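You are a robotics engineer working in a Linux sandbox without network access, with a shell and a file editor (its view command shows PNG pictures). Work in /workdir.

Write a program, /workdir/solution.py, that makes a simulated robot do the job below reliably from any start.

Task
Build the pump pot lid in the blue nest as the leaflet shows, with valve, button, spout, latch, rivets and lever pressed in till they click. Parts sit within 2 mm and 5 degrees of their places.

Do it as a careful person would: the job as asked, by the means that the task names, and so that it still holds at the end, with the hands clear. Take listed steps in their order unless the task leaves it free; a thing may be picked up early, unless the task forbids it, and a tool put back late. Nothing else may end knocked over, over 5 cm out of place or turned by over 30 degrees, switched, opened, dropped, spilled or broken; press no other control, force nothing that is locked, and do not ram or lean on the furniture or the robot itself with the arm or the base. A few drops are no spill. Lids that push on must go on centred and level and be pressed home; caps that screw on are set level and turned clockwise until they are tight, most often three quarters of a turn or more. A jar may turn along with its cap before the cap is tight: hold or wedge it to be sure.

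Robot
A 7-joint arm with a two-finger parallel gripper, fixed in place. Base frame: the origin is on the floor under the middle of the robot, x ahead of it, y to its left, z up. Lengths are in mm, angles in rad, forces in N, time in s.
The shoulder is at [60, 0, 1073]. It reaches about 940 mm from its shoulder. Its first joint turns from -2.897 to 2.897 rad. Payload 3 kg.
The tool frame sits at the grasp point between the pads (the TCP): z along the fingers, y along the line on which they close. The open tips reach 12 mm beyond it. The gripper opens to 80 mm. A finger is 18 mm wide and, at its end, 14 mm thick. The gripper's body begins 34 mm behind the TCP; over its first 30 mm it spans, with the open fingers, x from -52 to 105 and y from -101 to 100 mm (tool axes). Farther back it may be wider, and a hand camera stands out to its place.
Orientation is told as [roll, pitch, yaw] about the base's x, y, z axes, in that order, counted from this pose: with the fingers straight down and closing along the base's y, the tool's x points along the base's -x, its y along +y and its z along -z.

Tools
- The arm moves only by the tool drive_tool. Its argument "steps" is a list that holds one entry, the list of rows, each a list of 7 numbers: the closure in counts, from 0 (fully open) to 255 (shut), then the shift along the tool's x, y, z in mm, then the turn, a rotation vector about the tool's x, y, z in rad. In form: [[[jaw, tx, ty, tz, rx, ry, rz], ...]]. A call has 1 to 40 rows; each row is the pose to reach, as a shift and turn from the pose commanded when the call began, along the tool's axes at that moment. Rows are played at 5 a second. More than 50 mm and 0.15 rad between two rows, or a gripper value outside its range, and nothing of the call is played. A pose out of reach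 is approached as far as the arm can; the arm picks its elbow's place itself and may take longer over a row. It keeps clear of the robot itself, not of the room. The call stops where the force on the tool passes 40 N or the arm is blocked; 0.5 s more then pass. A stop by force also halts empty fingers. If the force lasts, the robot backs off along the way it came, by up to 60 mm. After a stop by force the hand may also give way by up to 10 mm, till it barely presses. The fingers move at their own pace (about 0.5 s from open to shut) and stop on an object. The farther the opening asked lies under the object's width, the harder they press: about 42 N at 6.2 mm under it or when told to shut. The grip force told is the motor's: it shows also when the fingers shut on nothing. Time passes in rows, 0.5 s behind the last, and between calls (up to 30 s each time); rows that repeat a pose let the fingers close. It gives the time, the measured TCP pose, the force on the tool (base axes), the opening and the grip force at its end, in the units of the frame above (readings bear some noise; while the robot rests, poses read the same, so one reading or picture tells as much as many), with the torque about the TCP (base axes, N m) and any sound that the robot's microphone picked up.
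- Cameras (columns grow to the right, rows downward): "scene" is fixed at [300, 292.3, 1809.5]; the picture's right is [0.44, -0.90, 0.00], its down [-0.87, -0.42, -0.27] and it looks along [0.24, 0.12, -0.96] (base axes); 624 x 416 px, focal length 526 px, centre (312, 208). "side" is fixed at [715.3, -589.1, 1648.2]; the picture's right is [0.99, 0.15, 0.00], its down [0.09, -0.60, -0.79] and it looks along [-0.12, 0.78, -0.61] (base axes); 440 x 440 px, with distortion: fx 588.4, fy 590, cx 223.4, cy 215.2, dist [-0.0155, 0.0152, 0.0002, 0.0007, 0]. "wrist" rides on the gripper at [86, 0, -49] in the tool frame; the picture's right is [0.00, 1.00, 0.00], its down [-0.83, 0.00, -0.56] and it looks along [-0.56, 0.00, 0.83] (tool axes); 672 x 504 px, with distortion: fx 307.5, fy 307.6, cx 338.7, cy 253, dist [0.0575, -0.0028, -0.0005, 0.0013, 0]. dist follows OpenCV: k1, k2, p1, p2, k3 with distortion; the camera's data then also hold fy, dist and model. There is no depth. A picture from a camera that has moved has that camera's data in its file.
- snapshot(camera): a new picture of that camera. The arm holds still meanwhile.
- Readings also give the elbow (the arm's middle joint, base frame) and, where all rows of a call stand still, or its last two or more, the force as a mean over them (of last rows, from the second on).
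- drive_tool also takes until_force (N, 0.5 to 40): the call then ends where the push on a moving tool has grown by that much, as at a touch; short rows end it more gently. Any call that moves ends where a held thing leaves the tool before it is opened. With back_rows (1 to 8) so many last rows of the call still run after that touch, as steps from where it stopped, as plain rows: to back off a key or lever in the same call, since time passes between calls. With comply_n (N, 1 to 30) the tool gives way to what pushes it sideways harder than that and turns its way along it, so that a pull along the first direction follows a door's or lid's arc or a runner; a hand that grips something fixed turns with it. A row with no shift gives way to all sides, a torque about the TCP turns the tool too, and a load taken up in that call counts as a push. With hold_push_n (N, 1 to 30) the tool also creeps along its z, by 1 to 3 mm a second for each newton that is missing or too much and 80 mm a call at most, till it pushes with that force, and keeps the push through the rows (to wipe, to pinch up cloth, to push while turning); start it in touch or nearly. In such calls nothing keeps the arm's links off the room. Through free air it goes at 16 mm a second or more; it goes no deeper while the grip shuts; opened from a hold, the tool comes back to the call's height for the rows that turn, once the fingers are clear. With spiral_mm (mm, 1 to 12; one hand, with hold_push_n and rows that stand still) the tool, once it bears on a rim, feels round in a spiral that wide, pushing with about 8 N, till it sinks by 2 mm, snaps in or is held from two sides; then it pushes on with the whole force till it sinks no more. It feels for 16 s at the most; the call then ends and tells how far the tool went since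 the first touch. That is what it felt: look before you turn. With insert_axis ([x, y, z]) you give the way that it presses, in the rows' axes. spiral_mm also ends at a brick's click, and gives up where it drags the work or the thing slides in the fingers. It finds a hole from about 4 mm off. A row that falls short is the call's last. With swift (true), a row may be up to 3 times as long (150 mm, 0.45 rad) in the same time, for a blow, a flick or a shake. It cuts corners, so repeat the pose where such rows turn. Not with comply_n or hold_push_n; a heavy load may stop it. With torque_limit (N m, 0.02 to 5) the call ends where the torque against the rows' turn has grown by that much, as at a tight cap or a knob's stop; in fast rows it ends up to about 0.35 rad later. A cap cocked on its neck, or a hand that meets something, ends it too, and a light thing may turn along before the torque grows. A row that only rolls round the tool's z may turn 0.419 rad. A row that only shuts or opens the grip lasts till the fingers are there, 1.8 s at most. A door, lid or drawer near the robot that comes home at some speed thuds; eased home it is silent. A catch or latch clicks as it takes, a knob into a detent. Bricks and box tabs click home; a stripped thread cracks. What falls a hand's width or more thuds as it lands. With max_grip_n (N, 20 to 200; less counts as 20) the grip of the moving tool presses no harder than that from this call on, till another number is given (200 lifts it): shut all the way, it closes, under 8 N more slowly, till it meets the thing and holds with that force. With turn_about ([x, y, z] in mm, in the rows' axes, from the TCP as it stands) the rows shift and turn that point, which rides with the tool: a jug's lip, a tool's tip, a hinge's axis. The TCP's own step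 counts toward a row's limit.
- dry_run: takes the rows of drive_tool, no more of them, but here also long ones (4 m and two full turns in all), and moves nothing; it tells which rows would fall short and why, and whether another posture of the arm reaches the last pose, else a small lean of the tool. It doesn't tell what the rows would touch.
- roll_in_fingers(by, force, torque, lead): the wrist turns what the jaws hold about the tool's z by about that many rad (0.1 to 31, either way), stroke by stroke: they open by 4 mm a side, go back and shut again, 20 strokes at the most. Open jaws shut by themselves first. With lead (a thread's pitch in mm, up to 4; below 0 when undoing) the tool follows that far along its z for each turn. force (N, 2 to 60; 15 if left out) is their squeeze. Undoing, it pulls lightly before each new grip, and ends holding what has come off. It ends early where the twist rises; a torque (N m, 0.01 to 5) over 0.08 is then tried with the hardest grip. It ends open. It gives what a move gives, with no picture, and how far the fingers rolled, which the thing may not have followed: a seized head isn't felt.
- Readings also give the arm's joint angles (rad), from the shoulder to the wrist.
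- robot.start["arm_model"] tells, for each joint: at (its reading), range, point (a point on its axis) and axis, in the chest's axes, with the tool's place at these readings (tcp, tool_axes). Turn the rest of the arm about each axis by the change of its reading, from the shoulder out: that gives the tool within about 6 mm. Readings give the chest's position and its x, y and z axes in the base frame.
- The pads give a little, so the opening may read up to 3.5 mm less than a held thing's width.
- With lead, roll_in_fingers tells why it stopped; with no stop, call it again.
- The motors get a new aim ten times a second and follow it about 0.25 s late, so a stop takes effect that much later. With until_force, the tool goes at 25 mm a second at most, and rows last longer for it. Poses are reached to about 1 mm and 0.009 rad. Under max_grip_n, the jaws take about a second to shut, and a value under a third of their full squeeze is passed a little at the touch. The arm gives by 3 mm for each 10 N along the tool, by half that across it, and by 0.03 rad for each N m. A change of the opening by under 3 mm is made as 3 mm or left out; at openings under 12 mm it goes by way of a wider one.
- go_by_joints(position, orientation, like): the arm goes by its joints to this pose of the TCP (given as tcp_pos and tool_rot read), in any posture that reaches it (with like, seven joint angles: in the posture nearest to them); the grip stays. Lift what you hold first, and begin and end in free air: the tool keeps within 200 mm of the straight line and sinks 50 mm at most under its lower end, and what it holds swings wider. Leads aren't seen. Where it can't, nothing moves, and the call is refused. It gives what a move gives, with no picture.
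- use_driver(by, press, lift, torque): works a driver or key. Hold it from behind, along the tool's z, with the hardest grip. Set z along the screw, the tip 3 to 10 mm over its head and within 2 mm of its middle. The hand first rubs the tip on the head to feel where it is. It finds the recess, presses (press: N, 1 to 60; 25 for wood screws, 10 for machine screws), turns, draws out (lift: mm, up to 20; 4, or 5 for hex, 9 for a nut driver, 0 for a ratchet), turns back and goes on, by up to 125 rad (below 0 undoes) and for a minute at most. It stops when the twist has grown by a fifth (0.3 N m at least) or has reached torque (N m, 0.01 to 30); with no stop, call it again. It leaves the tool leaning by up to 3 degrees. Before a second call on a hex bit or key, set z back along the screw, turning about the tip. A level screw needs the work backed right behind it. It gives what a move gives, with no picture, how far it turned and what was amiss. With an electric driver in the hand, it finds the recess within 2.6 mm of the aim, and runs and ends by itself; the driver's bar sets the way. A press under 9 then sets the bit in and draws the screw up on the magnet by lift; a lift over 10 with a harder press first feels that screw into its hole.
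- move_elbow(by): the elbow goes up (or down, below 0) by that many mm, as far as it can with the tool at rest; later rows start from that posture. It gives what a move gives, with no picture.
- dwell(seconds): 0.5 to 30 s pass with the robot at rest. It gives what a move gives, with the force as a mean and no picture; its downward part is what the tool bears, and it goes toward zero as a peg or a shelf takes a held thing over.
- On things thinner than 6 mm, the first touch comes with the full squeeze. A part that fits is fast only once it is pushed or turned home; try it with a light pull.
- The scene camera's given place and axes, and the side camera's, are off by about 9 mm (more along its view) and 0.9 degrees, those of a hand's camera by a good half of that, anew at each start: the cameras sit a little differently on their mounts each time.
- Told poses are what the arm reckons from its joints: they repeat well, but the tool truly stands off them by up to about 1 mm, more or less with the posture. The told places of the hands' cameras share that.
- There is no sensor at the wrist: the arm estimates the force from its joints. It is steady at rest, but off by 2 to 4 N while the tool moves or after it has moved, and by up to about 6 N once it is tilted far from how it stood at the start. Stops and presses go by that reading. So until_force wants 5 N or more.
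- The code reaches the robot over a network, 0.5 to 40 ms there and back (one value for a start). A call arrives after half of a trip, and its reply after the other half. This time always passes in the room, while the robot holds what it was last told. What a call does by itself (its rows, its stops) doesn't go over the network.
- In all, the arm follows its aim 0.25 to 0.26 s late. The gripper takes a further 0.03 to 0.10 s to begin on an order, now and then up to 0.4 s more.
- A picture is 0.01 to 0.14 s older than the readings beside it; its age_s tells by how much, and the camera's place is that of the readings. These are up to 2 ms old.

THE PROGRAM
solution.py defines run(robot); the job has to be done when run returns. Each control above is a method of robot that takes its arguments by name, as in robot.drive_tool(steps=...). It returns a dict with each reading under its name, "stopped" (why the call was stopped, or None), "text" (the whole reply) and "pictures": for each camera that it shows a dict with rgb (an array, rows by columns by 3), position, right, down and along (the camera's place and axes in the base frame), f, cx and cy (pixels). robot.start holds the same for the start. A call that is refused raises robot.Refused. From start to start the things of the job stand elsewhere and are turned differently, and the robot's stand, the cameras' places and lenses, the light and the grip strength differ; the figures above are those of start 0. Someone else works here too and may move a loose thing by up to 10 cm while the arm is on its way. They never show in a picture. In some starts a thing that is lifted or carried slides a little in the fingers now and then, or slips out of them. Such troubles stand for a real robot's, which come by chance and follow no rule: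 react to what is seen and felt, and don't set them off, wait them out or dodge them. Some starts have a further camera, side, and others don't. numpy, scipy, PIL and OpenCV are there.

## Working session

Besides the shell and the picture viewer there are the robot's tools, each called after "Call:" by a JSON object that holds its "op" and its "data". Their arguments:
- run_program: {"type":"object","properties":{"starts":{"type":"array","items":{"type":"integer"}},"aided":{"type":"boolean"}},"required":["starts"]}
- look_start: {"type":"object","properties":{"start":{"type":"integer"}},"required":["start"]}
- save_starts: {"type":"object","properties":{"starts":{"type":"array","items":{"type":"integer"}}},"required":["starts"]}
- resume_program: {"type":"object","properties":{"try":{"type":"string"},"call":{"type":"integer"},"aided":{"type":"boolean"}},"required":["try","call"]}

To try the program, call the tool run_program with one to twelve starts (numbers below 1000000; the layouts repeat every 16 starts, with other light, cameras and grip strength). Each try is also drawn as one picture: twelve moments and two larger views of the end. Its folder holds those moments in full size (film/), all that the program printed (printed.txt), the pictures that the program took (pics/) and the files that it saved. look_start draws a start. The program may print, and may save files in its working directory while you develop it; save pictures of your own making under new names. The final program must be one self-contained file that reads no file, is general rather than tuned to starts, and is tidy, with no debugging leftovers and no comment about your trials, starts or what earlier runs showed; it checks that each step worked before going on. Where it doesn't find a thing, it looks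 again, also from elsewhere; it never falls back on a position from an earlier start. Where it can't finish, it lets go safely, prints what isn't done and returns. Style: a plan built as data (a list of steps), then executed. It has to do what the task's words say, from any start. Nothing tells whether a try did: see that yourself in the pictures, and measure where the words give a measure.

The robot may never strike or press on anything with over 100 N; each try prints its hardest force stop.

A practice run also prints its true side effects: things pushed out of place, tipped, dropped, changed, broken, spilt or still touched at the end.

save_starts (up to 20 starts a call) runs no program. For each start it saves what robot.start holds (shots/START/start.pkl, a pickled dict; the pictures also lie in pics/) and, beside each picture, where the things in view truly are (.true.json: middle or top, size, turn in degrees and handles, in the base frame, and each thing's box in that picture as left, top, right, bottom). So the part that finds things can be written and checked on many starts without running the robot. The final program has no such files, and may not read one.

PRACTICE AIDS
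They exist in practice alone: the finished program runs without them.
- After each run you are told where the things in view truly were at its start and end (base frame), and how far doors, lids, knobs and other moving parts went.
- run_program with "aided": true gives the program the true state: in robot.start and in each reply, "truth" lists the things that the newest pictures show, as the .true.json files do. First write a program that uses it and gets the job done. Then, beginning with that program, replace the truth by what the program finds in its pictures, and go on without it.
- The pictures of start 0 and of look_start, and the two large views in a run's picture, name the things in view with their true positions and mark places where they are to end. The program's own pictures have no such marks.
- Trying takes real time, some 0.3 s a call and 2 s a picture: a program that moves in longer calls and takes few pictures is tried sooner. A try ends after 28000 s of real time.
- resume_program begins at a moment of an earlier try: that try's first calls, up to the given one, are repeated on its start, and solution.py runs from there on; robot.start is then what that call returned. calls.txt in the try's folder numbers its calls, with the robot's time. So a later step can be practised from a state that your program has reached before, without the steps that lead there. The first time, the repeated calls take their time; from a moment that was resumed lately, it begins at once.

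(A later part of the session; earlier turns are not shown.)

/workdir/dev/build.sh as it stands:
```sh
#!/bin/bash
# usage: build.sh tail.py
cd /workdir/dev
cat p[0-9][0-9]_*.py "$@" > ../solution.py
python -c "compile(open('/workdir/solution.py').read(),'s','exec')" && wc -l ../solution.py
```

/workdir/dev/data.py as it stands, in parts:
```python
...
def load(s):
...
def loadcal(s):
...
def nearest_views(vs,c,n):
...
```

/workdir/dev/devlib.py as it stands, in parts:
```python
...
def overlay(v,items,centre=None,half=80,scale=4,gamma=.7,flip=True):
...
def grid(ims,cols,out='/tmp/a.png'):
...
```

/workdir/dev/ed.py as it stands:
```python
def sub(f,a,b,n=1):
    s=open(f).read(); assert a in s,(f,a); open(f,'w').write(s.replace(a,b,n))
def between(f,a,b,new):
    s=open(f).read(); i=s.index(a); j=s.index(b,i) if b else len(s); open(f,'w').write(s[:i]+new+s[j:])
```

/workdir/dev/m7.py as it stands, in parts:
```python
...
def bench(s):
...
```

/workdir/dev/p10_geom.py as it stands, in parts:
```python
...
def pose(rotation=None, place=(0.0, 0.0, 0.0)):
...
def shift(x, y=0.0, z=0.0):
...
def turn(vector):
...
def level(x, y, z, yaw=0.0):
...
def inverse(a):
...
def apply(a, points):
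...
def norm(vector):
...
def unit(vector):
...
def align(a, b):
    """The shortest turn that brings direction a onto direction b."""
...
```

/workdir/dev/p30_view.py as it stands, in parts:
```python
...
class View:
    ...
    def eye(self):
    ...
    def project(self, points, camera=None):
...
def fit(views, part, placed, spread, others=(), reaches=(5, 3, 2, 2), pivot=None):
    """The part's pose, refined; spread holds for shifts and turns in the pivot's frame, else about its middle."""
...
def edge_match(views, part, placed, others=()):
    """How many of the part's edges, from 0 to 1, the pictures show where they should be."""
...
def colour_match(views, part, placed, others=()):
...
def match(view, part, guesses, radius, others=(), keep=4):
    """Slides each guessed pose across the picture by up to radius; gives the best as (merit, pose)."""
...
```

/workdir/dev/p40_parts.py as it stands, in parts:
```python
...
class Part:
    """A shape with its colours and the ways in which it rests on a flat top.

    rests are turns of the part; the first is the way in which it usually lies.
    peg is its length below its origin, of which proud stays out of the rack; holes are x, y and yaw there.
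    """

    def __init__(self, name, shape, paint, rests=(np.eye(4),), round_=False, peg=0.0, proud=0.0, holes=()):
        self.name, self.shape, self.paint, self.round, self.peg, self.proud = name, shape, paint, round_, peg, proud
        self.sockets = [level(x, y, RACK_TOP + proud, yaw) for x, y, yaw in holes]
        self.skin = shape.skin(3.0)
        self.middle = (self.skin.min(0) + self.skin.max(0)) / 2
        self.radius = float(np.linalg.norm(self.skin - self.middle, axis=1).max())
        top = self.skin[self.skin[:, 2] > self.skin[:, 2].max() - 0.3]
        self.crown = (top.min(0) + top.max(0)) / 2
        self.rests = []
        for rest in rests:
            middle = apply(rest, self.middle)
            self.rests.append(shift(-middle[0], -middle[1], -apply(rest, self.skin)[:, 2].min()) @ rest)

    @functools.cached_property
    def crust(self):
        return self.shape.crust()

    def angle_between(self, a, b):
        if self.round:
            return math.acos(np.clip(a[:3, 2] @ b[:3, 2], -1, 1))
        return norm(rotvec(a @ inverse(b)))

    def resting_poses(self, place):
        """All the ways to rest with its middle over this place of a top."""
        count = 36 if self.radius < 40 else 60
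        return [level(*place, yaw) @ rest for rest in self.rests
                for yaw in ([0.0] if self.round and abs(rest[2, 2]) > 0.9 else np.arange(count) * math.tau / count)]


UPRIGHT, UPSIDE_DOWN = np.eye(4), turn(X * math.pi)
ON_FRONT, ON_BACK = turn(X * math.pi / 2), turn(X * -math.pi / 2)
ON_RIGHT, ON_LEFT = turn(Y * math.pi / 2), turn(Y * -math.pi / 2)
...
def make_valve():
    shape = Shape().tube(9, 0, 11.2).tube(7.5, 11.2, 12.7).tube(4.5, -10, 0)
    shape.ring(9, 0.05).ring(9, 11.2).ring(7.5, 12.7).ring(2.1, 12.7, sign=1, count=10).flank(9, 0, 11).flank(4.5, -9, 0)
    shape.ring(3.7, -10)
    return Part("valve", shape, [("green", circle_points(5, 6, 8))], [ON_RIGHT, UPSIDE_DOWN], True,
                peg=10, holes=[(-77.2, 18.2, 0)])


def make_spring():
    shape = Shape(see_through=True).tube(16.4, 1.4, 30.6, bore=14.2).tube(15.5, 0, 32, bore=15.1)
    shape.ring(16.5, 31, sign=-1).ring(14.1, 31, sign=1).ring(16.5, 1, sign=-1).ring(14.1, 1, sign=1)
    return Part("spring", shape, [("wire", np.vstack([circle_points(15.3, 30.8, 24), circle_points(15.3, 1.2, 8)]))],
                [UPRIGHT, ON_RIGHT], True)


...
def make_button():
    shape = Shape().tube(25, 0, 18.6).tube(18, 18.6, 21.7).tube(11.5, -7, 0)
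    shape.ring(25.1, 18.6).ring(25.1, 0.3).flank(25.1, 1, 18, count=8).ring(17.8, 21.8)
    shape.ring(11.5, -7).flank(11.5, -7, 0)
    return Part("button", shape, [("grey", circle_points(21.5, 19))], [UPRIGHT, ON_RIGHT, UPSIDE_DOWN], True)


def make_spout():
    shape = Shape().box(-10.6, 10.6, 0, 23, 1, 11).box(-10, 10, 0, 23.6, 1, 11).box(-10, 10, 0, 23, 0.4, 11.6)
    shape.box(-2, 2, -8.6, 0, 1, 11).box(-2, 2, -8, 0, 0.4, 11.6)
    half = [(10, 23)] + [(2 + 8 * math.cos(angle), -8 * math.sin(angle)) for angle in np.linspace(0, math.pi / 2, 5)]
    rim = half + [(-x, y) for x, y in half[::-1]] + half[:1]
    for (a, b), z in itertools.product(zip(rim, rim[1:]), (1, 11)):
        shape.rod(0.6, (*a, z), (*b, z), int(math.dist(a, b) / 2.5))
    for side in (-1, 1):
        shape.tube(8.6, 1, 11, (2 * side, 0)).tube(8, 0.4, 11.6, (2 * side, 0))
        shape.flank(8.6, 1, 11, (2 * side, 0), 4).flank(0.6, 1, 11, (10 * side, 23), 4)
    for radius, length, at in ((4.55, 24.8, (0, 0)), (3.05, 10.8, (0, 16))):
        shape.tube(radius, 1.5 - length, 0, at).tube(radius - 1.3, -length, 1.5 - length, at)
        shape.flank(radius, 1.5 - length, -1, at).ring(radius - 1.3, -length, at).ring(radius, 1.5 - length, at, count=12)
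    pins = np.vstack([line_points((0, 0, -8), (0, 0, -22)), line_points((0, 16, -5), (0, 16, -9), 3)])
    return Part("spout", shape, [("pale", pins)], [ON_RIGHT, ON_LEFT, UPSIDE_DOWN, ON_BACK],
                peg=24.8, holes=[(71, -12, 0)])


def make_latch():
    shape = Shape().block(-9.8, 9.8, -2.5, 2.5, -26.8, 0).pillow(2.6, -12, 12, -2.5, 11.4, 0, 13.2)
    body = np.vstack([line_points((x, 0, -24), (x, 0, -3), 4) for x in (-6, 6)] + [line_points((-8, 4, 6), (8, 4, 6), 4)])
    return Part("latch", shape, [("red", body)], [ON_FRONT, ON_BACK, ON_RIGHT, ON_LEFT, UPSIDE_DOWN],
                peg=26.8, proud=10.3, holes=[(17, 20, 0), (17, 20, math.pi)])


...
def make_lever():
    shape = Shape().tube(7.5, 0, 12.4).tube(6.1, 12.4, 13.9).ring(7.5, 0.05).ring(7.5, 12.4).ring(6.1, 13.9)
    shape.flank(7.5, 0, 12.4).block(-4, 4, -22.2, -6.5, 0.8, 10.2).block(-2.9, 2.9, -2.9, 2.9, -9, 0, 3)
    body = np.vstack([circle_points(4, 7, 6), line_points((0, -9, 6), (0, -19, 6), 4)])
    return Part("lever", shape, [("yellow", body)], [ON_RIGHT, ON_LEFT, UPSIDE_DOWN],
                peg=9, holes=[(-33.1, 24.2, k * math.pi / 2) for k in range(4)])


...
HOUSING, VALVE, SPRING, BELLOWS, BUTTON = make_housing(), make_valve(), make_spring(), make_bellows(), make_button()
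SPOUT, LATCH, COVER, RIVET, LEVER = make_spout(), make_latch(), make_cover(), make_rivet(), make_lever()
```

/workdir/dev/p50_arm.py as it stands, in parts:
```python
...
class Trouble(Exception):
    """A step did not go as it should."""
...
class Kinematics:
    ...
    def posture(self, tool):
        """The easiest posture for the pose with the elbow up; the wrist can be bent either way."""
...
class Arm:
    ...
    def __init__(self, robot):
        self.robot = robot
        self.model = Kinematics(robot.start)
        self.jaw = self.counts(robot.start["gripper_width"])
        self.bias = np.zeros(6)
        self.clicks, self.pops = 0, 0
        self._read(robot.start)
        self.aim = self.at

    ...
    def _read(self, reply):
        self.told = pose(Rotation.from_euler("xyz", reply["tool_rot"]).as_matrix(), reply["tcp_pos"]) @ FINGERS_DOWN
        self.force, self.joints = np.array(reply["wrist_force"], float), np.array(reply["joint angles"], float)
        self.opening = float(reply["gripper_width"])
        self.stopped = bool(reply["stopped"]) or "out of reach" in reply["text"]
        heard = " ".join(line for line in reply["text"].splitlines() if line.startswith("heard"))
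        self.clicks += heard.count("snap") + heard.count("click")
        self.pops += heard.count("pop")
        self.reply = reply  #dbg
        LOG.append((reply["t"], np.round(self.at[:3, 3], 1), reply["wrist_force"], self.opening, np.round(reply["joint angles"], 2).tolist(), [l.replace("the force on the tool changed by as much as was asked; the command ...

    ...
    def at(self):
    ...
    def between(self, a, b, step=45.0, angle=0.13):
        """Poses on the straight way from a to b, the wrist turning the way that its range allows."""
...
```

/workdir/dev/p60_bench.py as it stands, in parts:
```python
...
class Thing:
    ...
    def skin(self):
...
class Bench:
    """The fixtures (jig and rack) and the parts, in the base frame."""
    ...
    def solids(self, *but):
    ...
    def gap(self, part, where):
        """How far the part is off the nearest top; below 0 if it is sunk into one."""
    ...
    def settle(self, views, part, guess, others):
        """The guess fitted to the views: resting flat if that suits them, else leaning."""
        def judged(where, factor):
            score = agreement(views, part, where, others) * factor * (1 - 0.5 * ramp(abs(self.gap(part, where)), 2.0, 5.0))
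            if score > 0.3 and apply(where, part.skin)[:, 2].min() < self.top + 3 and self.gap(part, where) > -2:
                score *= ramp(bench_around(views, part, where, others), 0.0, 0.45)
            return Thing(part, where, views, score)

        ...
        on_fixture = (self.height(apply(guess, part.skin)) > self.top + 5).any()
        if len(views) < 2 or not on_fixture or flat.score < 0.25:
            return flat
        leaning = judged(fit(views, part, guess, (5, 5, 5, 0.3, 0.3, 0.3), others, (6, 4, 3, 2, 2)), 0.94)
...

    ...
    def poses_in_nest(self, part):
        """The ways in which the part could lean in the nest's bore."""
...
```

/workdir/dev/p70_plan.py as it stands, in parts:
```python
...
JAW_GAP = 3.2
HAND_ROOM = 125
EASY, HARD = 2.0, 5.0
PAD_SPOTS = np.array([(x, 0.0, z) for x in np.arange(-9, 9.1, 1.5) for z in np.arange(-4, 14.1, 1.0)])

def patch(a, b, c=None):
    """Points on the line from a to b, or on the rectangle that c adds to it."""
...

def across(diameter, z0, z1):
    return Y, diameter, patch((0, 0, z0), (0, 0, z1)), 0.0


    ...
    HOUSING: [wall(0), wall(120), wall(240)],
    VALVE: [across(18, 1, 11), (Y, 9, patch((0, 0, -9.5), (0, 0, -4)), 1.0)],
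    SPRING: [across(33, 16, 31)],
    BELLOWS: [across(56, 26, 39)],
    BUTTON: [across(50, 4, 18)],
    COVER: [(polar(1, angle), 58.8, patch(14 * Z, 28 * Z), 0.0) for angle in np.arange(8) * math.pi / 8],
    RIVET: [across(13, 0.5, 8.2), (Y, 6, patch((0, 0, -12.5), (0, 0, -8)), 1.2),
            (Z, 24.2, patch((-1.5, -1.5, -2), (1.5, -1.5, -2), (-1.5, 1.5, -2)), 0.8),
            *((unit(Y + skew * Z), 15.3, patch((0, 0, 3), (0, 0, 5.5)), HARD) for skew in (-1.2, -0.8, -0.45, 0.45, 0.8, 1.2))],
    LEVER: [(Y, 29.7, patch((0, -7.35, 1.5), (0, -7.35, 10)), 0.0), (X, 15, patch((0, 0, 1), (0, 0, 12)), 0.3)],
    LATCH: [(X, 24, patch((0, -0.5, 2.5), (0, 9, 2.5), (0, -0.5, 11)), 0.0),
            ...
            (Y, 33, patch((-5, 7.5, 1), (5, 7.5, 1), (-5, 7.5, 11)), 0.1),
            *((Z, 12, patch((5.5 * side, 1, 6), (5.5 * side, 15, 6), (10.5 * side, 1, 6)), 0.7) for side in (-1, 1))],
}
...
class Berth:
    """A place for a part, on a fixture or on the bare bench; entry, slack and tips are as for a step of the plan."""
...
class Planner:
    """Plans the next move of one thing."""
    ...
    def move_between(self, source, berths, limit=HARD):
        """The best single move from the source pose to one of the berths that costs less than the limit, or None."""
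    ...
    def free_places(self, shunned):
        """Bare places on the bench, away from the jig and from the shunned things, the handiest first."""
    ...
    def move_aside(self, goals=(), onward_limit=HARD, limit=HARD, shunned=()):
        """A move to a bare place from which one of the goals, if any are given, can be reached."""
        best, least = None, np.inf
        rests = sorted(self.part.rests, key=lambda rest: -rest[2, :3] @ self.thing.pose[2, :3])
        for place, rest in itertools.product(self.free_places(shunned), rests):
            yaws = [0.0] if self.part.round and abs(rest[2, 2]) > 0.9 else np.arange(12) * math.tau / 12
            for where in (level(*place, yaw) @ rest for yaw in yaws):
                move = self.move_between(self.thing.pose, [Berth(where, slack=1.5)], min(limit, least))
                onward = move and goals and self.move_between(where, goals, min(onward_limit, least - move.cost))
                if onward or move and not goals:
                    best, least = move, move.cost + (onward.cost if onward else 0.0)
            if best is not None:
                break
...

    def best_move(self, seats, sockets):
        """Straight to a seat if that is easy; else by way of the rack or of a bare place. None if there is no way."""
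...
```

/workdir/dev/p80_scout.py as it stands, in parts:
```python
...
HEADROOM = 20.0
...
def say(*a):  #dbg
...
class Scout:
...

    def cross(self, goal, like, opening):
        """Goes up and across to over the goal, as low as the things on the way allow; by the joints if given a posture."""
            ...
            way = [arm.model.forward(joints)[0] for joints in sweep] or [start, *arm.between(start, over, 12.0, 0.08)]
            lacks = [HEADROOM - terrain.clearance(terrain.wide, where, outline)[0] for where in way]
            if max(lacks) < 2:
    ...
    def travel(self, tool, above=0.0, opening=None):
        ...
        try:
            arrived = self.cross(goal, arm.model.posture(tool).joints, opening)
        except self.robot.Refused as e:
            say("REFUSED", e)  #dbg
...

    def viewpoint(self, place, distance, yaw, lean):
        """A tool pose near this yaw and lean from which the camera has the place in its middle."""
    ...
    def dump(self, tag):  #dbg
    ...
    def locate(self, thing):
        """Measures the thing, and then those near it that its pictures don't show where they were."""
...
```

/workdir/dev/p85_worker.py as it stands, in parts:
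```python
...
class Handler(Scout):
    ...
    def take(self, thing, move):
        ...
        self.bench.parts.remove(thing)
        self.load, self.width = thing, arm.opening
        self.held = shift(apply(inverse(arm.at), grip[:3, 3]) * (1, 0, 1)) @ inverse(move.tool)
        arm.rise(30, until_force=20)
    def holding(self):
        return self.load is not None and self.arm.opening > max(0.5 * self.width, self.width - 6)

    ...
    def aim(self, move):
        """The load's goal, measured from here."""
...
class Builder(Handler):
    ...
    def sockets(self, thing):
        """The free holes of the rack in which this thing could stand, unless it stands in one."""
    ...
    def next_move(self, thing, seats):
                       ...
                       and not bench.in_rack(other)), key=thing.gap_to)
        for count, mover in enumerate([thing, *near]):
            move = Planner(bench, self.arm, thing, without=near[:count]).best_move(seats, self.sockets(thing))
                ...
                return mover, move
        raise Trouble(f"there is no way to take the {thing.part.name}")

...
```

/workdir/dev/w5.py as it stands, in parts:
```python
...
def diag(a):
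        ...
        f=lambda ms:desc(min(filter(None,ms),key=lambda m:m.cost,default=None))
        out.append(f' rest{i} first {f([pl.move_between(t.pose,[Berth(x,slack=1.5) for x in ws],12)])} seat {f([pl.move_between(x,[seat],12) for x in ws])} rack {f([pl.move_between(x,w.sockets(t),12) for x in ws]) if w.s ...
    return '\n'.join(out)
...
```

```bash
cd /workdir/dev; cat > e.py <<'E'
from ed import *
f='p50_arm.py'
sub(f,"        self.clicks, self.pops = 0, 0\n","        self.clicks, self.pops, self.emptied = 0, 0, False\n")
sub(f,'''        self.pops += heard.count("pop")
''','''        self.pops += heard.count("pop")
        self.emptied |= "left the tool" in reply["text"]
''')
f='p80_scout.py'
sub(f,"def cross(self, goal, like, opening):","def cross(self, goal, opening, headroom, like):")
sub(f,"lacks = [HEADROOM - terrain","lacks = [headroom - terrain")
between(f,'''        try:
            arrived = self.cross(''','    def viewpoint(','''        like, arrived = arm.model.posture(tool).joints, False
        for way in [(HEADROOM + more, like) for more in (0, 25, 55, 100)] + [(HEADROOM, None)]:
            with contextlib.suppress(self.robot.Refused):
                arrived = self.cross(goal, opening, *way)
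                break
            say("REFUSED", way[0], arm.at[:3, 3], goal[:3, 3], like)  #dbg
        if not arrived or arm.aim[2, 3] > goal[2, 3] + 2 and not arm.move(goal, until_force=12):
            raise Trouble(f"the {self.load.part.name} slipped out" if self.load and arm.emptied else "the hand was held up on its way")

''')
f='p85_worker.py'
sub(f,"        self.load, self.width = thing, arm.opening\n","        self.load, self.width, arm.emptied = thing, arm.opening, False\n")
sub(f,"return self.load is not None and self.arm.opening > max(","return not self.arm.emptied and self.arm.opening > max(")
between(f,"        for count, mover in enumerate([thing, *near]):",'        raise Trouble(f"there is no way','''        for limit, (count, mover) in itertools.product((HARD, 3 * HARD), enumerate([thing, *near])):
            move = Planner(bench, self.arm, thing, without=near[:count]).best_move(seats, self.sockets(thing), limit)
            if move and mover is not thing:
                self.locate(mover)
                move = Planner(bench, self.arm, mover).move_aside(limit=limit, shunned=[thing])
            if move:
                return mover, move
''')
f='p70_plan.py'
between(f,'    def best_move(self',None,'''    def best_move(self, seats, sockets, limit):
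        """Straight to a seat if that is easy; else by way of the rack or of a bare place. None if there is no way."""
        where, goals = self.thing.pose, seats + sockets
        cramped = min(map(self.thing.gap_to, self.others)) < 40 or norm((where[:3, 3] - self.bench.shoulder)[:2]) > 770
        return (self.move_between(where, seats, EASY) or self.move_between(where, sockets) or self.move_between(where, seats)
                or self.move_aside(goals, HARD - 0.6, limit) or self.move_between(where, goals, HARD + 0.8)
                or self.move_aside(goals, HARD + 0.3, limit) or cramped and self.move_aside(limit=limit)
                or limit > HARD and (self.move_between(where, goals, limit) or self.move_aside(goals, limit - 1, limit)) or None)
''')
sub(f,"[Berth(where, slack=1.5)]","[Berth(where, slack=1.5 if rest is rests[0] else 8.0)]")
sub(f,"    BUTTON: [across(50, 4, 18)],","    BUTTON: [across(50, 4, 18), end_to_end(-7, 21.7, 6)],")
sub(f,"(Y, 9, patch((0, 0, -9.5), (0, 0, -4)), 1.0)],","across(9, -9.5, -4, 1.0), end_to_end(-10, 12.7, 2.5)],")
sub(f,'''def across(diameter, z0, z1):
    return Y, diameter, patch((0, 0, z0), (0, 0, z1)), 0.0
''','''def across(diameter, z0, z1, surcharge=0.0):
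    return Y, diameter, patch((0, 0, z0), (0, 0, z1)), surcharge


def end_to_end(z0, z1, half):
    z = (z0 + z1) / 2
    return Z, z1 - z0, patch((-half, -half, z), (half, -half, z), (-half, half, z)), 0.8
''')
between(f,"    RIVET: [across(13","            *((unit(Y + skew",'''    RIVET: [across(13, 0.5, 8.2), across(6, -12.5, -8, 1.2), end_to_end(-14.1, 10.1, 1.5),
''')
sub(f,"(X, 15, patch((0, 0, 1), (0, 0, 12)), 0.3)],","(X, 15, patch((0, 0, 1), (0, 0, 12)), 0.3),\n            (Z, 9.4, patch((-3, -21, 5.5), (3, -21, 5.5), (-3, -12, 5.5)), 0.8), end_to_end(-9, 13.9, 2.5)],")
sub(f,"(10.5 * side, 1, 6)), 0.7) for side in (-1, 1))],","(10.5 * side, 1, 6)), 0.7) for side in (-1, 1)),\n            *((Z, 12, patch((5 * side, -4.5, 6), (7.5 * side, -3.5, 6), (4 * side, -7, 6)), 1.0) for side in (-1, 1))],")
E
python e.py; ./build.sh; export OMP_NUM_THREADS=1; time python w5.py "[(6,6,0,6915),(7,6,2,7174),(12,6,0,6070),(5,8,1,8228),(14,11,0,4747),(3,11,2,3045),(6,11,1,8841),(1,4,1,7868)]" | grep -v direct; sed -i 's/slack=1.5/slack=8/' w5.py;  time python w5.py "[(6,6,0,6915),(7,6,2,7174),(12,6,0,6070),(5,8,1,8228),(14,11,0,4747),(3,11,2,3045),(6,11,1,8841),(1,4,1,7868)]" | cut -d' ' -f1-8
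```

```text
2083 ../solution.py
(6, 6, 0, 6915) spout at [ 86. -85.  11.] d 528 socket d [552]
 rest0 first 1.1 w12 [-5, -5] s0 seat None rack None
 rest1 first None seat None rack 2.7 w33 [-25, 65] s6
 rest2 first None seat None rack None
 rest3 first None seat None rack 2.6 w22 [45, -45] s6
(7, 6, 2, 7174) spout at [ -15. -137.   18.] d 450 socket d [485]
 rest0 first None seat None rack None
 rest1 first None seat None rack 2.7 w33 [-25, 65] s6
 rest2 first 1.0 w22 [10, 10] s0 seat None rack None
 rest3 first None seat 4.6 w22 [-25, 65] s0 rack 2.8 w22 [45, -45] s6
(12, 6, 0, 6070) spout at [147. -11.  11.] d 710 socket d [662]
 rest0 first 1.1 w12 [-5, -5] s0 seat None rack None
 rest1 first None seat None rack 2.7 w33 [45, -45] s6
 rest2 first None seat None rack None
 rest3 first None seat 5.5 w22 [55, -35] s0 rack 2.6 w22 [45, -45] s6
(5, 8, 1, 8228) rivet at [206.   1.  12.] d 685 socket d [556]
 rest0 first None seat 9.4 w13 [50, -40] s4 rack 3.5 w13 [45, -45] s7
 rest1 first 0.2 w13 [0, 0] s0 seat None rack None
(14, 11, 0, 4747) lever at [ 25. 100.   8.] d 820 socket d [641, 641, 641, 641]
 rest0 first None seat None rack 4.1 w29.7 [50, -40] s7
 rest1 first None seat 3.2 w29.7 [25, -65] s0 rack 4.2 w29.7 [50, -40] s7
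 rest2 first None seat None rack None
(3, 11, 2, 3045) lever at [157. -12.  11.] d 614 socket d [566, 566, 566, 566]
 rest0 first None seat None rack 3.0 w29.7 [45, -45] s6
 rest1 first None seat 3.2 w29.7 [25, -65] s0 rack 3.2 w29.7 [45, -45] s6
 rest2 first 0.1 w29.7 [0, 0] s0 seat None rack None
(6, 11, 1, 8841) lever at [108. -99.   8.] d 515 socket d [552, 552, 552, 552]
 rest0 first None seat None rack 3.1 w29.7 [45, -45] s6
 rest1 first 1.6 w22.9 [20, 20] s0 seat 3.2 w29.7 [25, -65] s0 rack 3.2 w29.7 [45, -45] s6
 rest2 first None seat None rack None
(1, 4, 1, 7868) button at [ -36. -135.   25.] d 617 socket d []
 rest0 first None seat 0.0 w50 [0, 0] s0 rack None
 rest1 first 0.8 w28.7 [0, 0] s0 seat 1.8 w50 [45, -45] s0 rack None
 rest2 first None seat None rack None
(6, 6, 0, 6915) spout at [ 86.
 direct seat None rack None
 rest0 first 1.1 w12 [-5, -5] s0
 rest1 first None seat None rack 2.7
 rest2 first None seat None rack None
 rest3 first None seat None rack 2.6
(7, 6, 2, 7174) spout at [ -15.
 direct seat None rack None
 rest0 first None seat None rack None
 rest1 first 11.1 w33 [-30, 60] s8
 rest2 first 1.0 w22 [10, 10] s0
 rest3 first None seat 4.6 w22 [-25,
(12, 6, 0, 6070) spout at [147. -11.
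 direct seat None rack None
 rest0 first 1.1 w12 [-5, -5] s0
 rest1 first None seat None rack 2.7
 rest2 first None seat None rack None
 rest3 first None seat 5.5 w22 [55,
(5, 8, 1, 8228) rivet at [206. 
 direct seat None rack None
 rest0 first 4.6 w6 [-35, 55] s8
 rest1 first 0.2 w13 [0, 0] s0
(14, 11, 0, 4747) lever at [ 25.
 direct seat None rack None
 rest0 first None seat None rack 4.1
 rest1 first None seat 3.2 w29.7 [25,
 rest2 first None seat None rack None
(3, 11, 2, 3045) lever at [157. -12.
 direct seat None rack None
 rest0 first None seat None rack 3.0
 rest1 first None seat 3.2 w29.7 [25,
 rest2 first 0.1 w29.7 [0, 0] s0
(6, 11, 1, 8841) lever at [108. -99.
 direct seat None rack None
 rest0 first None seat None rack 3.1
 rest1 first 1.6 w22.9 [20, 20] s0
 rest2 first None seat None rack None
(1, 4, 1, 7868) button at [ -36.
 direct seat None rack None
 rest0 first None seat 0.0 w50 [0,
 rest1 first 0.8 w28.7 [0, 0] s0
 rest2 first None seat None rack None
real	0m20.152s
user	0m37.642s
sys	0m1.288s

real	0m18.322s
user	0m34.492s
sys	0m0.497s
```

```bash
cd /workdir/dev; cat > e.py <<'E'
from ed import *
f='p40_parts.py'
between(f,"        self.rests = []\n","    @functools.cached_property\n    def crust",'''        self.rests = [self.laid(rest) for rest in rests]
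        self.slumps = [self.laid(slump) for slump in slumps]

    def laid(self, turned):
        """The part turned so, with its middle over the origin and its lowest point on the level of the origin."""
        middle = apply(turned, self.middle)
        return shift(-middle[0], -middle[1], -apply(turned, self.skin)[:, 2].min()) @ turned

''')
sub(f,"rests=(np.eye(4),), round_=False,","rests=(np.eye(4),), slumps=(), round_=False,")
sub(f,"the first is the way in which it usually lies.","the first is the way in which it usually lies. slumps are ways in which it\n    may also end after a fall, propped on its peg.")
sub(f,"for rest in self.rests\n","for rest in self.rests + self.slumps\n")
sub(f,"[ON_RIGHT, UPSIDE_DOWN], True,\n                peg=10","[ON_RIGHT, UPSIDE_DOWN], [turn(Y * 1.15)], True,\n                peg=10")
sub(f,"[UPRIGHT, ON_RIGHT], True)","[UPRIGHT, ON_RIGHT], round_=True)",2)
sub(f,"[UPRIGHT, ON_RIGHT, UPSIDE_DOWN], True)","[UPRIGHT, ON_RIGHT, UPSIDE_DOWN], round_=True)")
sub(f,"[ON_RIGHT, UPSIDE_DOWN], True,\n                peg=14.1","[ON_RIGHT, UPSIDE_DOWN], round_=True,\n                peg=14.1")
sub(f,"[ON_RIGHT, ON_LEFT, UPSIDE_DOWN, ON_BACK],\n                peg=24.8","[ON_LEFT, ON_RIGHT, UPSIDE_DOWN, ON_BACK],\n                [turn(Y * 1.33), turn(Y * -1.33), turn(X * -1.23)], peg=24.8")
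sub(f,"[ON_FRONT, ON_BACK, ON_RIGHT, ON_LEFT, UPSIDE_DOWN],","[ON_FRONT, turn(X * -1.27), ON_RIGHT, ON_LEFT, UPSIDE_DOWN],")
sub(f,"[ON_RIGHT, ON_LEFT, UPSIDE_DOWN],\n                peg=9","[ON_RIGHT @ turn(Z * 0.16), ON_LEFT @ turn(Z * -0.16), UPSIDE_DOWN],\n                peg=9")
f='p60_bench.py'
sub(f,'''        if len(views) < 2 or not on_fixture or flat.score < 0.25:
''','''        doubtful = part.peg and flat.score < 0.78 and all(norm(view.eye - flat.middle) < 230 for view in views)
        if len(views) < 2 or not (on_fixture or doubtful) or flat.score < 0.25:
''')
f='p70_plan.py'
between(f,"        best, least = None, np.inf\n        rests","                if onward or move",'''        part, up = self.part, self.thing.pose[2, :3]
        best, least = None, np.inf
        rests = sorted(part.rests, key=lambda rest: -rest[2, :3] @ up)
        for place, rest in itertools.product(self.free_places(shunned), rests):
            laid, slack = rest, 1.5
            if rest is not rests[0] and part.peg:
                laid, slack = part.laid(rest @ align(unit(rest[2, :3] + TOPPLE * up), rest[2, :3])), 8.0
            for yaw in [0.0] if part.round and abs(rest[2, 2]) > 0.9 else np.arange(12) * math.tau / 12:
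                move = self.move_between(self.thing.pose, [Berth(level(*place, yaw) @ laid, slack=slack)], min(limit, least))
                onward = move and goals and self.move_between(level(*place, yaw) @ rest, goals,
                                                              min(onward_limit, least - move.cost))
''')
sub(f,'''"""A move to a bare place from which one of the goals, if any are given, can be reached."""''','''"""A move to a bare place from which one of the goals, if any are given, can be reached.

        A peg that is to lie on another side is let go a little before it does, as the hand can't lean that far.
        """''')
sub(f,"HAND_ROOM = 125\n","HAND_ROOM = 125\nTOPPLE = 0.364\n")
E
python e.py; ./build.sh; export OMP_NUM_THREADS=1; cat > /tmp/x.py <<'E'
import sys; sys.path.insert(0,'/workdir/dev')
from data import *
for r in LEVER.rests[:2]: print(apply(r,[(0,-22.2,5),(0,0,5)]).round(1), apply(r,LEVER.skin)[LEVER.skin[:,1]<-20][:,2].min().round(1), apply(r,LEVER.skin)[LEVER.skin[:,1]>-6][:,2].min().round(1))
for p in (SPOUT,LATCH,VALVE):
  for r in p.rests+p.slumps: print(p.name, apply(r,p.skin)[p.skin[:,2]<-p.peg+3][:,2].min().round(1), apply(r,p.skin)[p.skin[:,2]>=0][:,2].min().round(1))
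for s in range(16):
    found,room,foreign=pickle.load(open(f'/workdir/dev/found{s}.pkl','rb')); print([p[2,:3].round(1) for n,p in found if n in('spout','latch')],end=' ')
E
python /tmp/x.py
```

```text
2096 ../solution.py
[[  2.6 -14.7   3.9]
 [  2.6   7.3   7.5]] 0.0 0.1
[[ -2.6 -14.7   3.9]
 [ -2.6   7.3   7.5]] 0.0 0.1
spout 6.0 0.0
spout 6.0 0.0
spout 34.9 0.0
spout 19.0 0.0
spout 0.1 0.0
spout 0.1 0.0
spout 9.8 0.0
latch 0.0 0.0
latch 0.0 0.2
latch 2.2 0.0
latch 2.2 0.0
latch 37.0 0.0
valve 4.5 0.0
valve 20.2 0.0
valve 0.0 0.0
[array([-0.,  1.,  0.]), array([ 1.,  0., -0.])] [array([-0.,  1., -0.]), array([ 1., -0., -0.])] [array([ 0. , -0.8,  0.6]), array([ 1., -0.,  0.])] [array([-0.,  1.,  0.]), array([ 1., -0.,  0.])] [array([-0.,  1., -0.]), array([ 1., -0., -0.])] [array([0., 1., 0.]), array([ 1.,  0., -0.])] [array([ 0.,  1., -0.]), array([ 1., -0.,  0.])] [array([-0.,  1.,  0.]), array([ 1.,  0., -0.])] [array([-0.,  1., -0.]), array([ 1.,  0., -0.])] [array([0., 1., 0.]), array([ 1., -0.,  0.])] [array([-0.,  1., -0.]), array([1., 0., 0.])] [array([ 0.,  1., -0.]), array([ 1.,  0., -0.])] [array([ 0.,  1., -0.]), array([ 1.,  0., -0.])] [array([0., 1., 0.]), array([-0.7,  0.4,  0.6])] [array([-0.,  1., -0.]), array([ 1.,  0., -0.])] [array([-0.,  1.,  0.]), array([1., 0., 0.])] 
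```

```bash
cd /workdir/dev; export OMP_NUM_THREADS=1; timeout 570 python s2.py 1 > /tmp/s2.txt 2>&1; grep -c ok /tmp/s2.txt; grep "spout\|rivet\|lever\|FAIL\|Error" /tmp/s2.txt
```

```text
40
(6, 6, 0, 6915) spout gap 4 ok spoA0.4 spoR2.7(-25,65) 4s
(0, 6, 1, 8644) spout gap 6 ok spoA4.7 spoA1.2 spoR2.6(45,-45) 17s
(7, 6, 2, 7174) spout gap 24 ok spoA3.7 spoA0.2 spoR2.7(-25,65) 5s
(15, 6, 3, 9058) spout gap 3 ok spoA0.5 spoR2.6(45,-45) 3s
(7, 8, 0, 5663) rivet gap 20 ok rivA2.6 rivR3.5(45,-45) 9s
(7, 8, 1, 3584) rivet gap 2 ok rivA2.1 rivA0.2 rivR3.6(45,-45) 21s
(14, 11, 0, 4747) lever gap 27 FAIL there is no way to take the lever  20s
(0, 11, 1, 6818) lever gap 49 FAIL there is no way to take the lever  49s
(3, 11, 2, 3045) lever gap 31 FAIL there is no way to take the lever levA0.1 92s
(12, 6, 0, 6070) spout gap 28 ok spoA0.2 spoR2.7(45,-45) 2s
(15, 6, 1, 484) spout gap 12 ok spoA3.0 spoA1.2 spoR2.5(45,-45) 19s
(15, 6, 2, 712) spout gap 20 ok spoA0.8 spoA2.3 spoA0.3 spoR2.7(-25,65) 21s
(9, 6, 3, 9718) spout gap 11 ok spoA1.5 spoR2.8(45,-45) 28s
(12, 8, 0, 2791) rivet gap 35 ok rivA0.5 rivR3.4(45,-45) 9s
(5, 8, 1, 8228) rivet gap 49 ok rivA2.2 rivA0.3 rivR3.5(45,-45) 22s
(7, 11, 0, 201) lever gap 19 FAIL there is no way to take the lever levA7.4 62s
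(6, 11, 1, 8841) lever gap 18 FAIL there is no way to take the lever levA1.7 58s
(7, 11, 2, 6626) lever gap 9 FAIL there is no way to take the lever levA1.1 86s
```

```bash
cd /workdir/dev; cat > e.py <<'E'
from ed import *
f='p70_plan.py'
sub(f,"end_to_end(-9, 13.9, 2.5)],","end_to_end(-9, 13.9, 2.5),\n            *((way, 30, patch(1.5 * Z - 7.5 * way, 10 * Z - 7.5 * way), 0.4) for way in unit([(0.16, 1, 0), (-0.16, 1, 0)]))],")
E
python e.py; export OMP_NUM_THREADS=1; time python w5.py "[(0,11,1,6818),(3,11,2,3045),(7,11,0,201),(6,11,1,8841)]"
```

```text
(0, 11, 1, 6818) lever at [ 203. -205.    6.] d 507 socket d [628, 628, 628, 628]
 direct seat 4.2 w30 [25, -65] s0 rack None
 rest0 first None seat None rack 3.7 w30 [50, -40] s7
 rest1 first 0.4 w30 [0, 0] s0 seat 3.7 w30 [25, -65] s0 rack 3.3 w30 [45, -45] s6
 rest2 first None seat None rack None
(3, 11, 2, 3045) lever at [157. -12.  11.] d 614 socket d [566, 566, 566, 566]
 direct seat None rack None
 rest0 first None seat None rack 3.5 w30 [45, -45] s6
 rest1 first None seat 3.7 w30 [25, -65] s0 rack 3.3 w30 [45, -45] s6
 rest2 first 0.1 w29.7 [0, 0] s0 seat None rack None
(7, 11, 0, 201) lever at [  88. -101.    6.] d 463 socket d [492, 492, 492, 492]
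 direct seat None rack None
 rest0 first 0.5 w30 [0, 0] s0 seat None rack 3.2 w30 [-25, 65] s7
 rest1 first None seat 3.7 w30 [25, -65] s0 rack 3.2 w30 [-25, 65] s7
 rest2 first None seat None rack None
(6, 11, 1, 8841) lever at [108. -99.   6.] d 515 socket d [552, 552, 552, 552]
 direct seat None rack None
 rest0 first None seat None rack 3.4 w30 [45, -45] s6
 rest1 first 1.7 w22.9 [21, 21] s0 seat 3.7 w30 [25, -65] s0 rack 3.4 w30 [45, -45] s6
 rest2 first None seat None rack None
real	0m8.112s
user	0m13.816s
sys	0m0.963s
```

```bash
cd /workdir/dev; export OMP_NUM_THREADS=1; ./build.sh; nohup python s2.py 2 > /tmp/s2.txt 2>&1 & cd /workdir/dev; cat d1.py; sed -n 20,40p devlib.py; cat > d4.py <<'E'
from data import *
vs,jig,rack=loadcal(13)
c=apply(jig,(0,-4,21)); print([ (v.name,round(norm(v.eye-c))) for v in vs])
near=nearest_views(vs,c,6)
grid([overlay(v,[],v.project(c),60,3.5) for v in near],3)
E
python d4.py
```

```text
2097 ../solution.py
from st import *
from multiprocessing import Pool
def one(s):
    t=time.time()
    if s.isdigit():
        s=int(s); vs,jig,rack=loadcal(s); views=[v for v in vs if v.tag in('cal','sur','rack')]
    else:
        w,b=restore(s,'survey'); views=w.views; jig=b.jig.pose; s=int(s.split('start')[1])%16
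    b=Bench(jig,np.array([60,0,1073.])); b.chart(views); b.rack=r=b.find(views,RACK); b.fixtures.append(r); r.pose=level(*r.pose[:2,3],b.top,bearing(r.pose[:3,0])); txt=[]; tr=truths(s)
    for part in sorted([st.part for st in PLAN],key=SEARCH_ORDER.index):
        th=b.find(views,part)
        if th is None: txt.append('MISSING '+part.name); continue
        b.parts.append(th); e=min(norm(c-th.middle) for p,c,_ in tr if p is part)
        txt.append(f'{part.name[:2]}{th.score*100:.0f}'+(f' E{e:.0f}' if e>3 else ''))
    b.chart(views)
    pickle.dump(([(th.part.name,th.pose) for th in b.parts],b.room,b.foreign),open(f'found{s}.pkl','wb'))
    return ' '.join(txt)+f' {time.time()-t:.0f}s',chart(b)
if __name__=='__main__':
    S=sys.argv[1:] or [str(k) for k in range(16)]
    R=Pool(2).map(one,S,1)
    for s,r in zip(S,R): print(s,r[0])
    grid([r[1] for r in R],4)
def grid(ims,cols,out='/tmp/a.png'):
    ims=list(ims)
    while len(ims)%cols: ims.append(ims[0]*0)
    cv2.imwrite(out,np.vstack([np.hstack(ims[i:i+cols]) for i in range(0,len(ims),cols)]))
def rect(v,frame,half,pitch,gamma=.7,tick=10):
    xs,ys=(np.arange(-h,h+pitch/2,pitch) for h in half); g=np.stack([*np.meshgrid(xs,ys),np.zeros((len(ys),len(xs)))],-1); im=v.sample(v.project(apply(frame,g)),v.rgb)
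    im=np.ascontiguousarray((255*(im/255)**gamma).astype(np.uint8)[::-1,:,::-1])
    for x in range(-int(half[0]//tick)*tick,int(half[0])+1,tick):
        for y in range(-int(half[1]//tick)*tick,int(half[1])+1,tick):
            cv2.drawMarker(im,(int(round((x+half[0])/pitch)),int(round((half[1]-y)/pitch))),(0,255,255) if x and y else (0,0,255),cv2.MARKER_CROSS,5)
    return im
def measure(views,build,p0,free,reaches=(8,5,3,2,2),mountfree=True,jitter=.25,verbose=True):
    """build(p, view) -> list of (shape, pose). p includes m0..m5"""
    p=dict(p0); nv=len(views); J=np.zeros((nv,6))
    names=list(free)+(['m%d'%i for i in range(6)] if mountfree else [])
    def cam(p,v,j): return nudge(v.told,j*np.r_[1,1,1,.002,.002,.002])@shift(p['m0'],p['m1'],p['m2'])@turn([p['m3'],p['m4'],p['m5']])
    for reach in reaches:
        obs=[]
        for k,v in enumerate(views):
            v.pose=cam(p,v,J[k]); items=build(p,v); ob=[]
            for i,(s,T) in enumerate(items):
[('snap000first', 511), ('snap001sur', 401), ('snap002cal', 216), ('snap003cal', 223), ('snap004sur', 376), ('snap005cal', 225), ('snap006cal', 217), ('snap007sur', 341), ('snap009sur', 376), ('snap010rack', 338), ('snap011latch', 455), ('snap012rivet', 402), ('snap013rivet', 315), ('snap014cover', 268), ('snap015rivet', 275), ('snap016spring', 276), ('snap017button', 225), ('snap018spout', 177), ('snap019spout', 177), ('snap020bellows', 229), ('snap021housing', 241)]
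```

View /tmp/a.png

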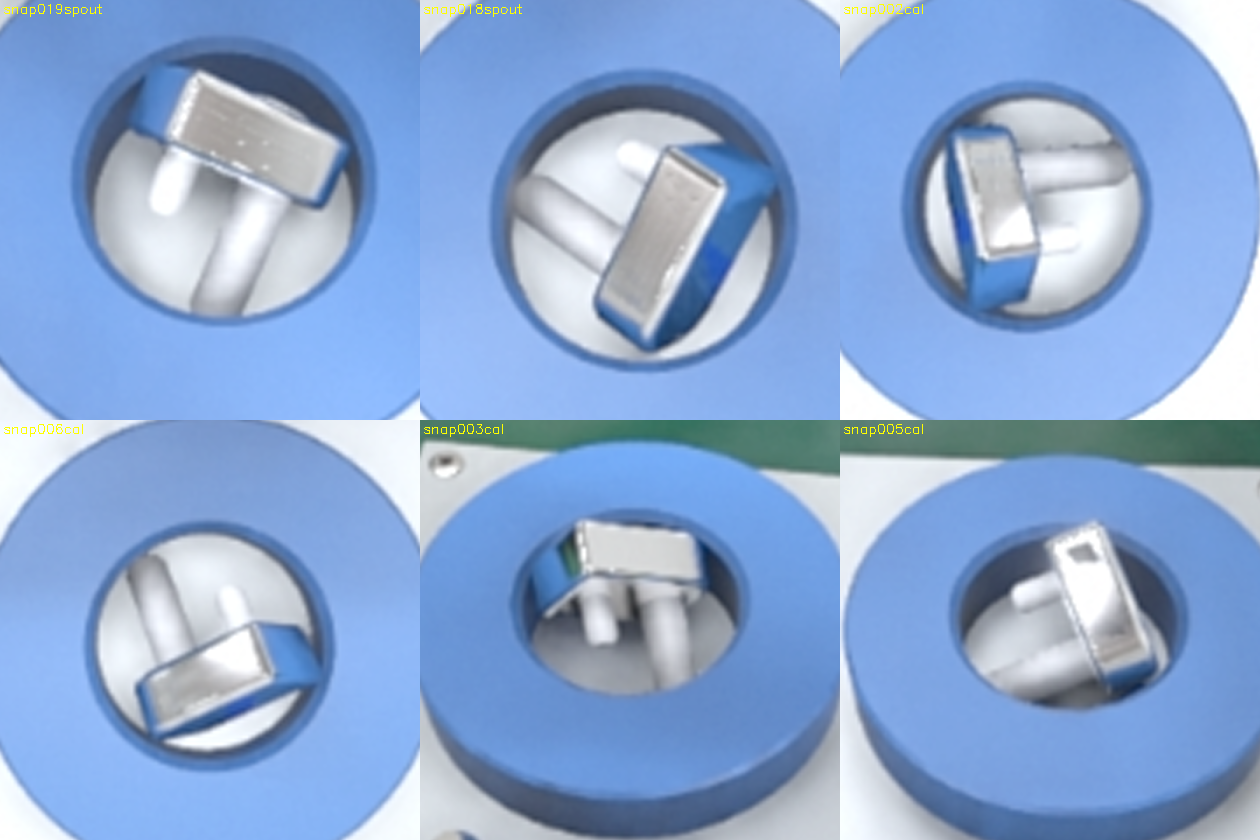

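```bash
cd /workdir/dev; export OMP_NUM_THREADS=1; cat > d4.py <<'E'
from data import *
vs,jig,rack=loadcal(13)
b=Bench(jig,np.array([60,0,1073.])); c=apply(jig,(0,-4,21)); part=SPOUT; others=b.solids()
G=b.poses_in_nest(part); print(len(G))
res=[]
for names in (('018','019'),('002','006','005')):
    views=[v for n in names for v in vs if n in v.name]
    for k,v in enumerate(views[:2]):
        t=time.time(); M=match(v,part,G,15,others,30); t1=time.time()
        F=[b.settle(views,part,g,others) for m,g in M]
        i=np.argsort([-f.score for f in F])[:4]
        print(v.name,[(int(j),round(float(M[j][0]),2),round(float(F[j].score),2),apply(inverse(jig),F[j].middle).round(0).tolist(),F[j].pose[2,:3].round(1).tolist()) for j in i],round(t1-t,1),round(time.time()-t1,1))
        res.append(overlay(v,[(part.shape,F[i[0]].pose,others)],v.project(c),50,3.5))
grid(res,4)
E
python d4.py
```

```text
2500
snap018spout [(22, 0.51, 0.48, [-4.0, 4.0, 32.0], [-0.1, -0.6, -0.8]), (2, 0.59, 0.46, [4.0, 2.0, 21.0], [0.0, -0.1, 1.0]), (4, 0.57, 0.46, [0.0, 6.0, 28.0], [0.0, -0.9, -0.3]), (26, 0.51, 0.46, [-1.0, 2.0, 25.0], [0.3, 0.9, -0.1])] 6.6 2.7
snap019spout [(0, 0.68, 0.5, [0.0, -3.0, 23.0], [-0.2, 0.2, 1.0]), (4, 0.57, 0.5, [4.0, 6.0, 27.0], [0.4, 0.1, 0.9]), (13, 0.53, 0.5, [5.0, -3.0, 24.0], [-0.3, 0.9, 0.3]), (6, 0.57, 0.49, [-7.0, -5.0, 29.0], [-0.6, 0.4, 0.7])] 7.5 2.3
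snap002cal [(28, 0.49, 0.53, [7.0, -4.0, 21.0], [-0.1, 1.0, 0.1]), (8, 0.53, 0.52, [-6.0, -3.0, 25.0], [-0.7, 0.4, 0.6]), (22, 0.5, 0.45, [1.0, 8.0, 29.0], [-0.0, 0.5, 0.9]), (20, 0.51, 0.44, [-3.0, -1.0, 27.0], [0.1, -0.1, -1.0])] 8.3 3.8
snap006cal [(29, 0.49, 0.55, [3.0, -4.0, 23.0], [-0.4, -0.9, 0.2]), (8, 0.53, 0.51, [-7.0, -3.0, 25.0], [-0.7, 0.3, 0.7]), (19, 0.5, 0.48, [3.0, -3.0, 25.0], [0.2, -0.6, 0.7]), (27, 0.49, 0.48, [3.0, -4.0, 22.0], [0.6, -0.8, 0.3])] 8.3 3.8
```

```bash
cd /workdir/dev; export OMP_NUM_THREADS=1; cat > d5.py <<'E'
from data import *
vs,jig,rack=loadcal(13)
b=Bench(jig,np.array([60,0,1073.])); c=apply(jig,(0,-4,21)); part=SPOUT; others=b.solids()
views=[v for n in ('018','019','002','006','005','003') for v in vs if n in v.name]
F=[]
for up in [(s*a,bb,z) for s in(-1,1) for a,bb in ((.8,.5),(.68,.68)) for z in (.2,.35)]:
  for yaw in np.arange(24)*math.tau/24:
    R=turn(Z*yaw)@align(unit(up),Z); g=shift(c-apply(R,part.middle))@R
    F.append((edge_match(views[:3],part,fit(views[:3],part,g,(2,2,2,.1,.1,.1),others,(4,)),others),g))
F.sort(key=lambda f:-f[0]); R=[fit(views,part,g,(5,5,5,.3,.3,.3),others,(6,4,3,2,2)) for _,g in F[:10]]
best=max(R,key=lambda g:edge_match(views,part,g,others))
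print([round(edge_match([v],part,best,others),2) for v in views],colour_match(views,part,best,others),apply(inverse(jig),apply(best,part.middle)).round(1),best[2,:3].round(2),b.gap(part,best))
pickle.dump(best,open('true13.pkl','wb'))
grid([overlay(v,[(part.shape,best,others)],v.project(c),50,3.5) for v in views],3)
E
python d5.py; cat /tmp/s2.txt | grep -v " ok"
```

```text
[0.73, 0.6, 0.64, 0.71, 0.73, 0.67] 0.9976298213005066 [ 1.4 -4.1 21.2] [-0.81  0.52  0.27] -0.46411629657481157
(1, 3, 1, 9522) bellows gap 5 FAIL there is no way to take the bellows  4s
(14, 5, 3, 5217) latch gap 39 FAIL there is no way to take the latch  39s
```

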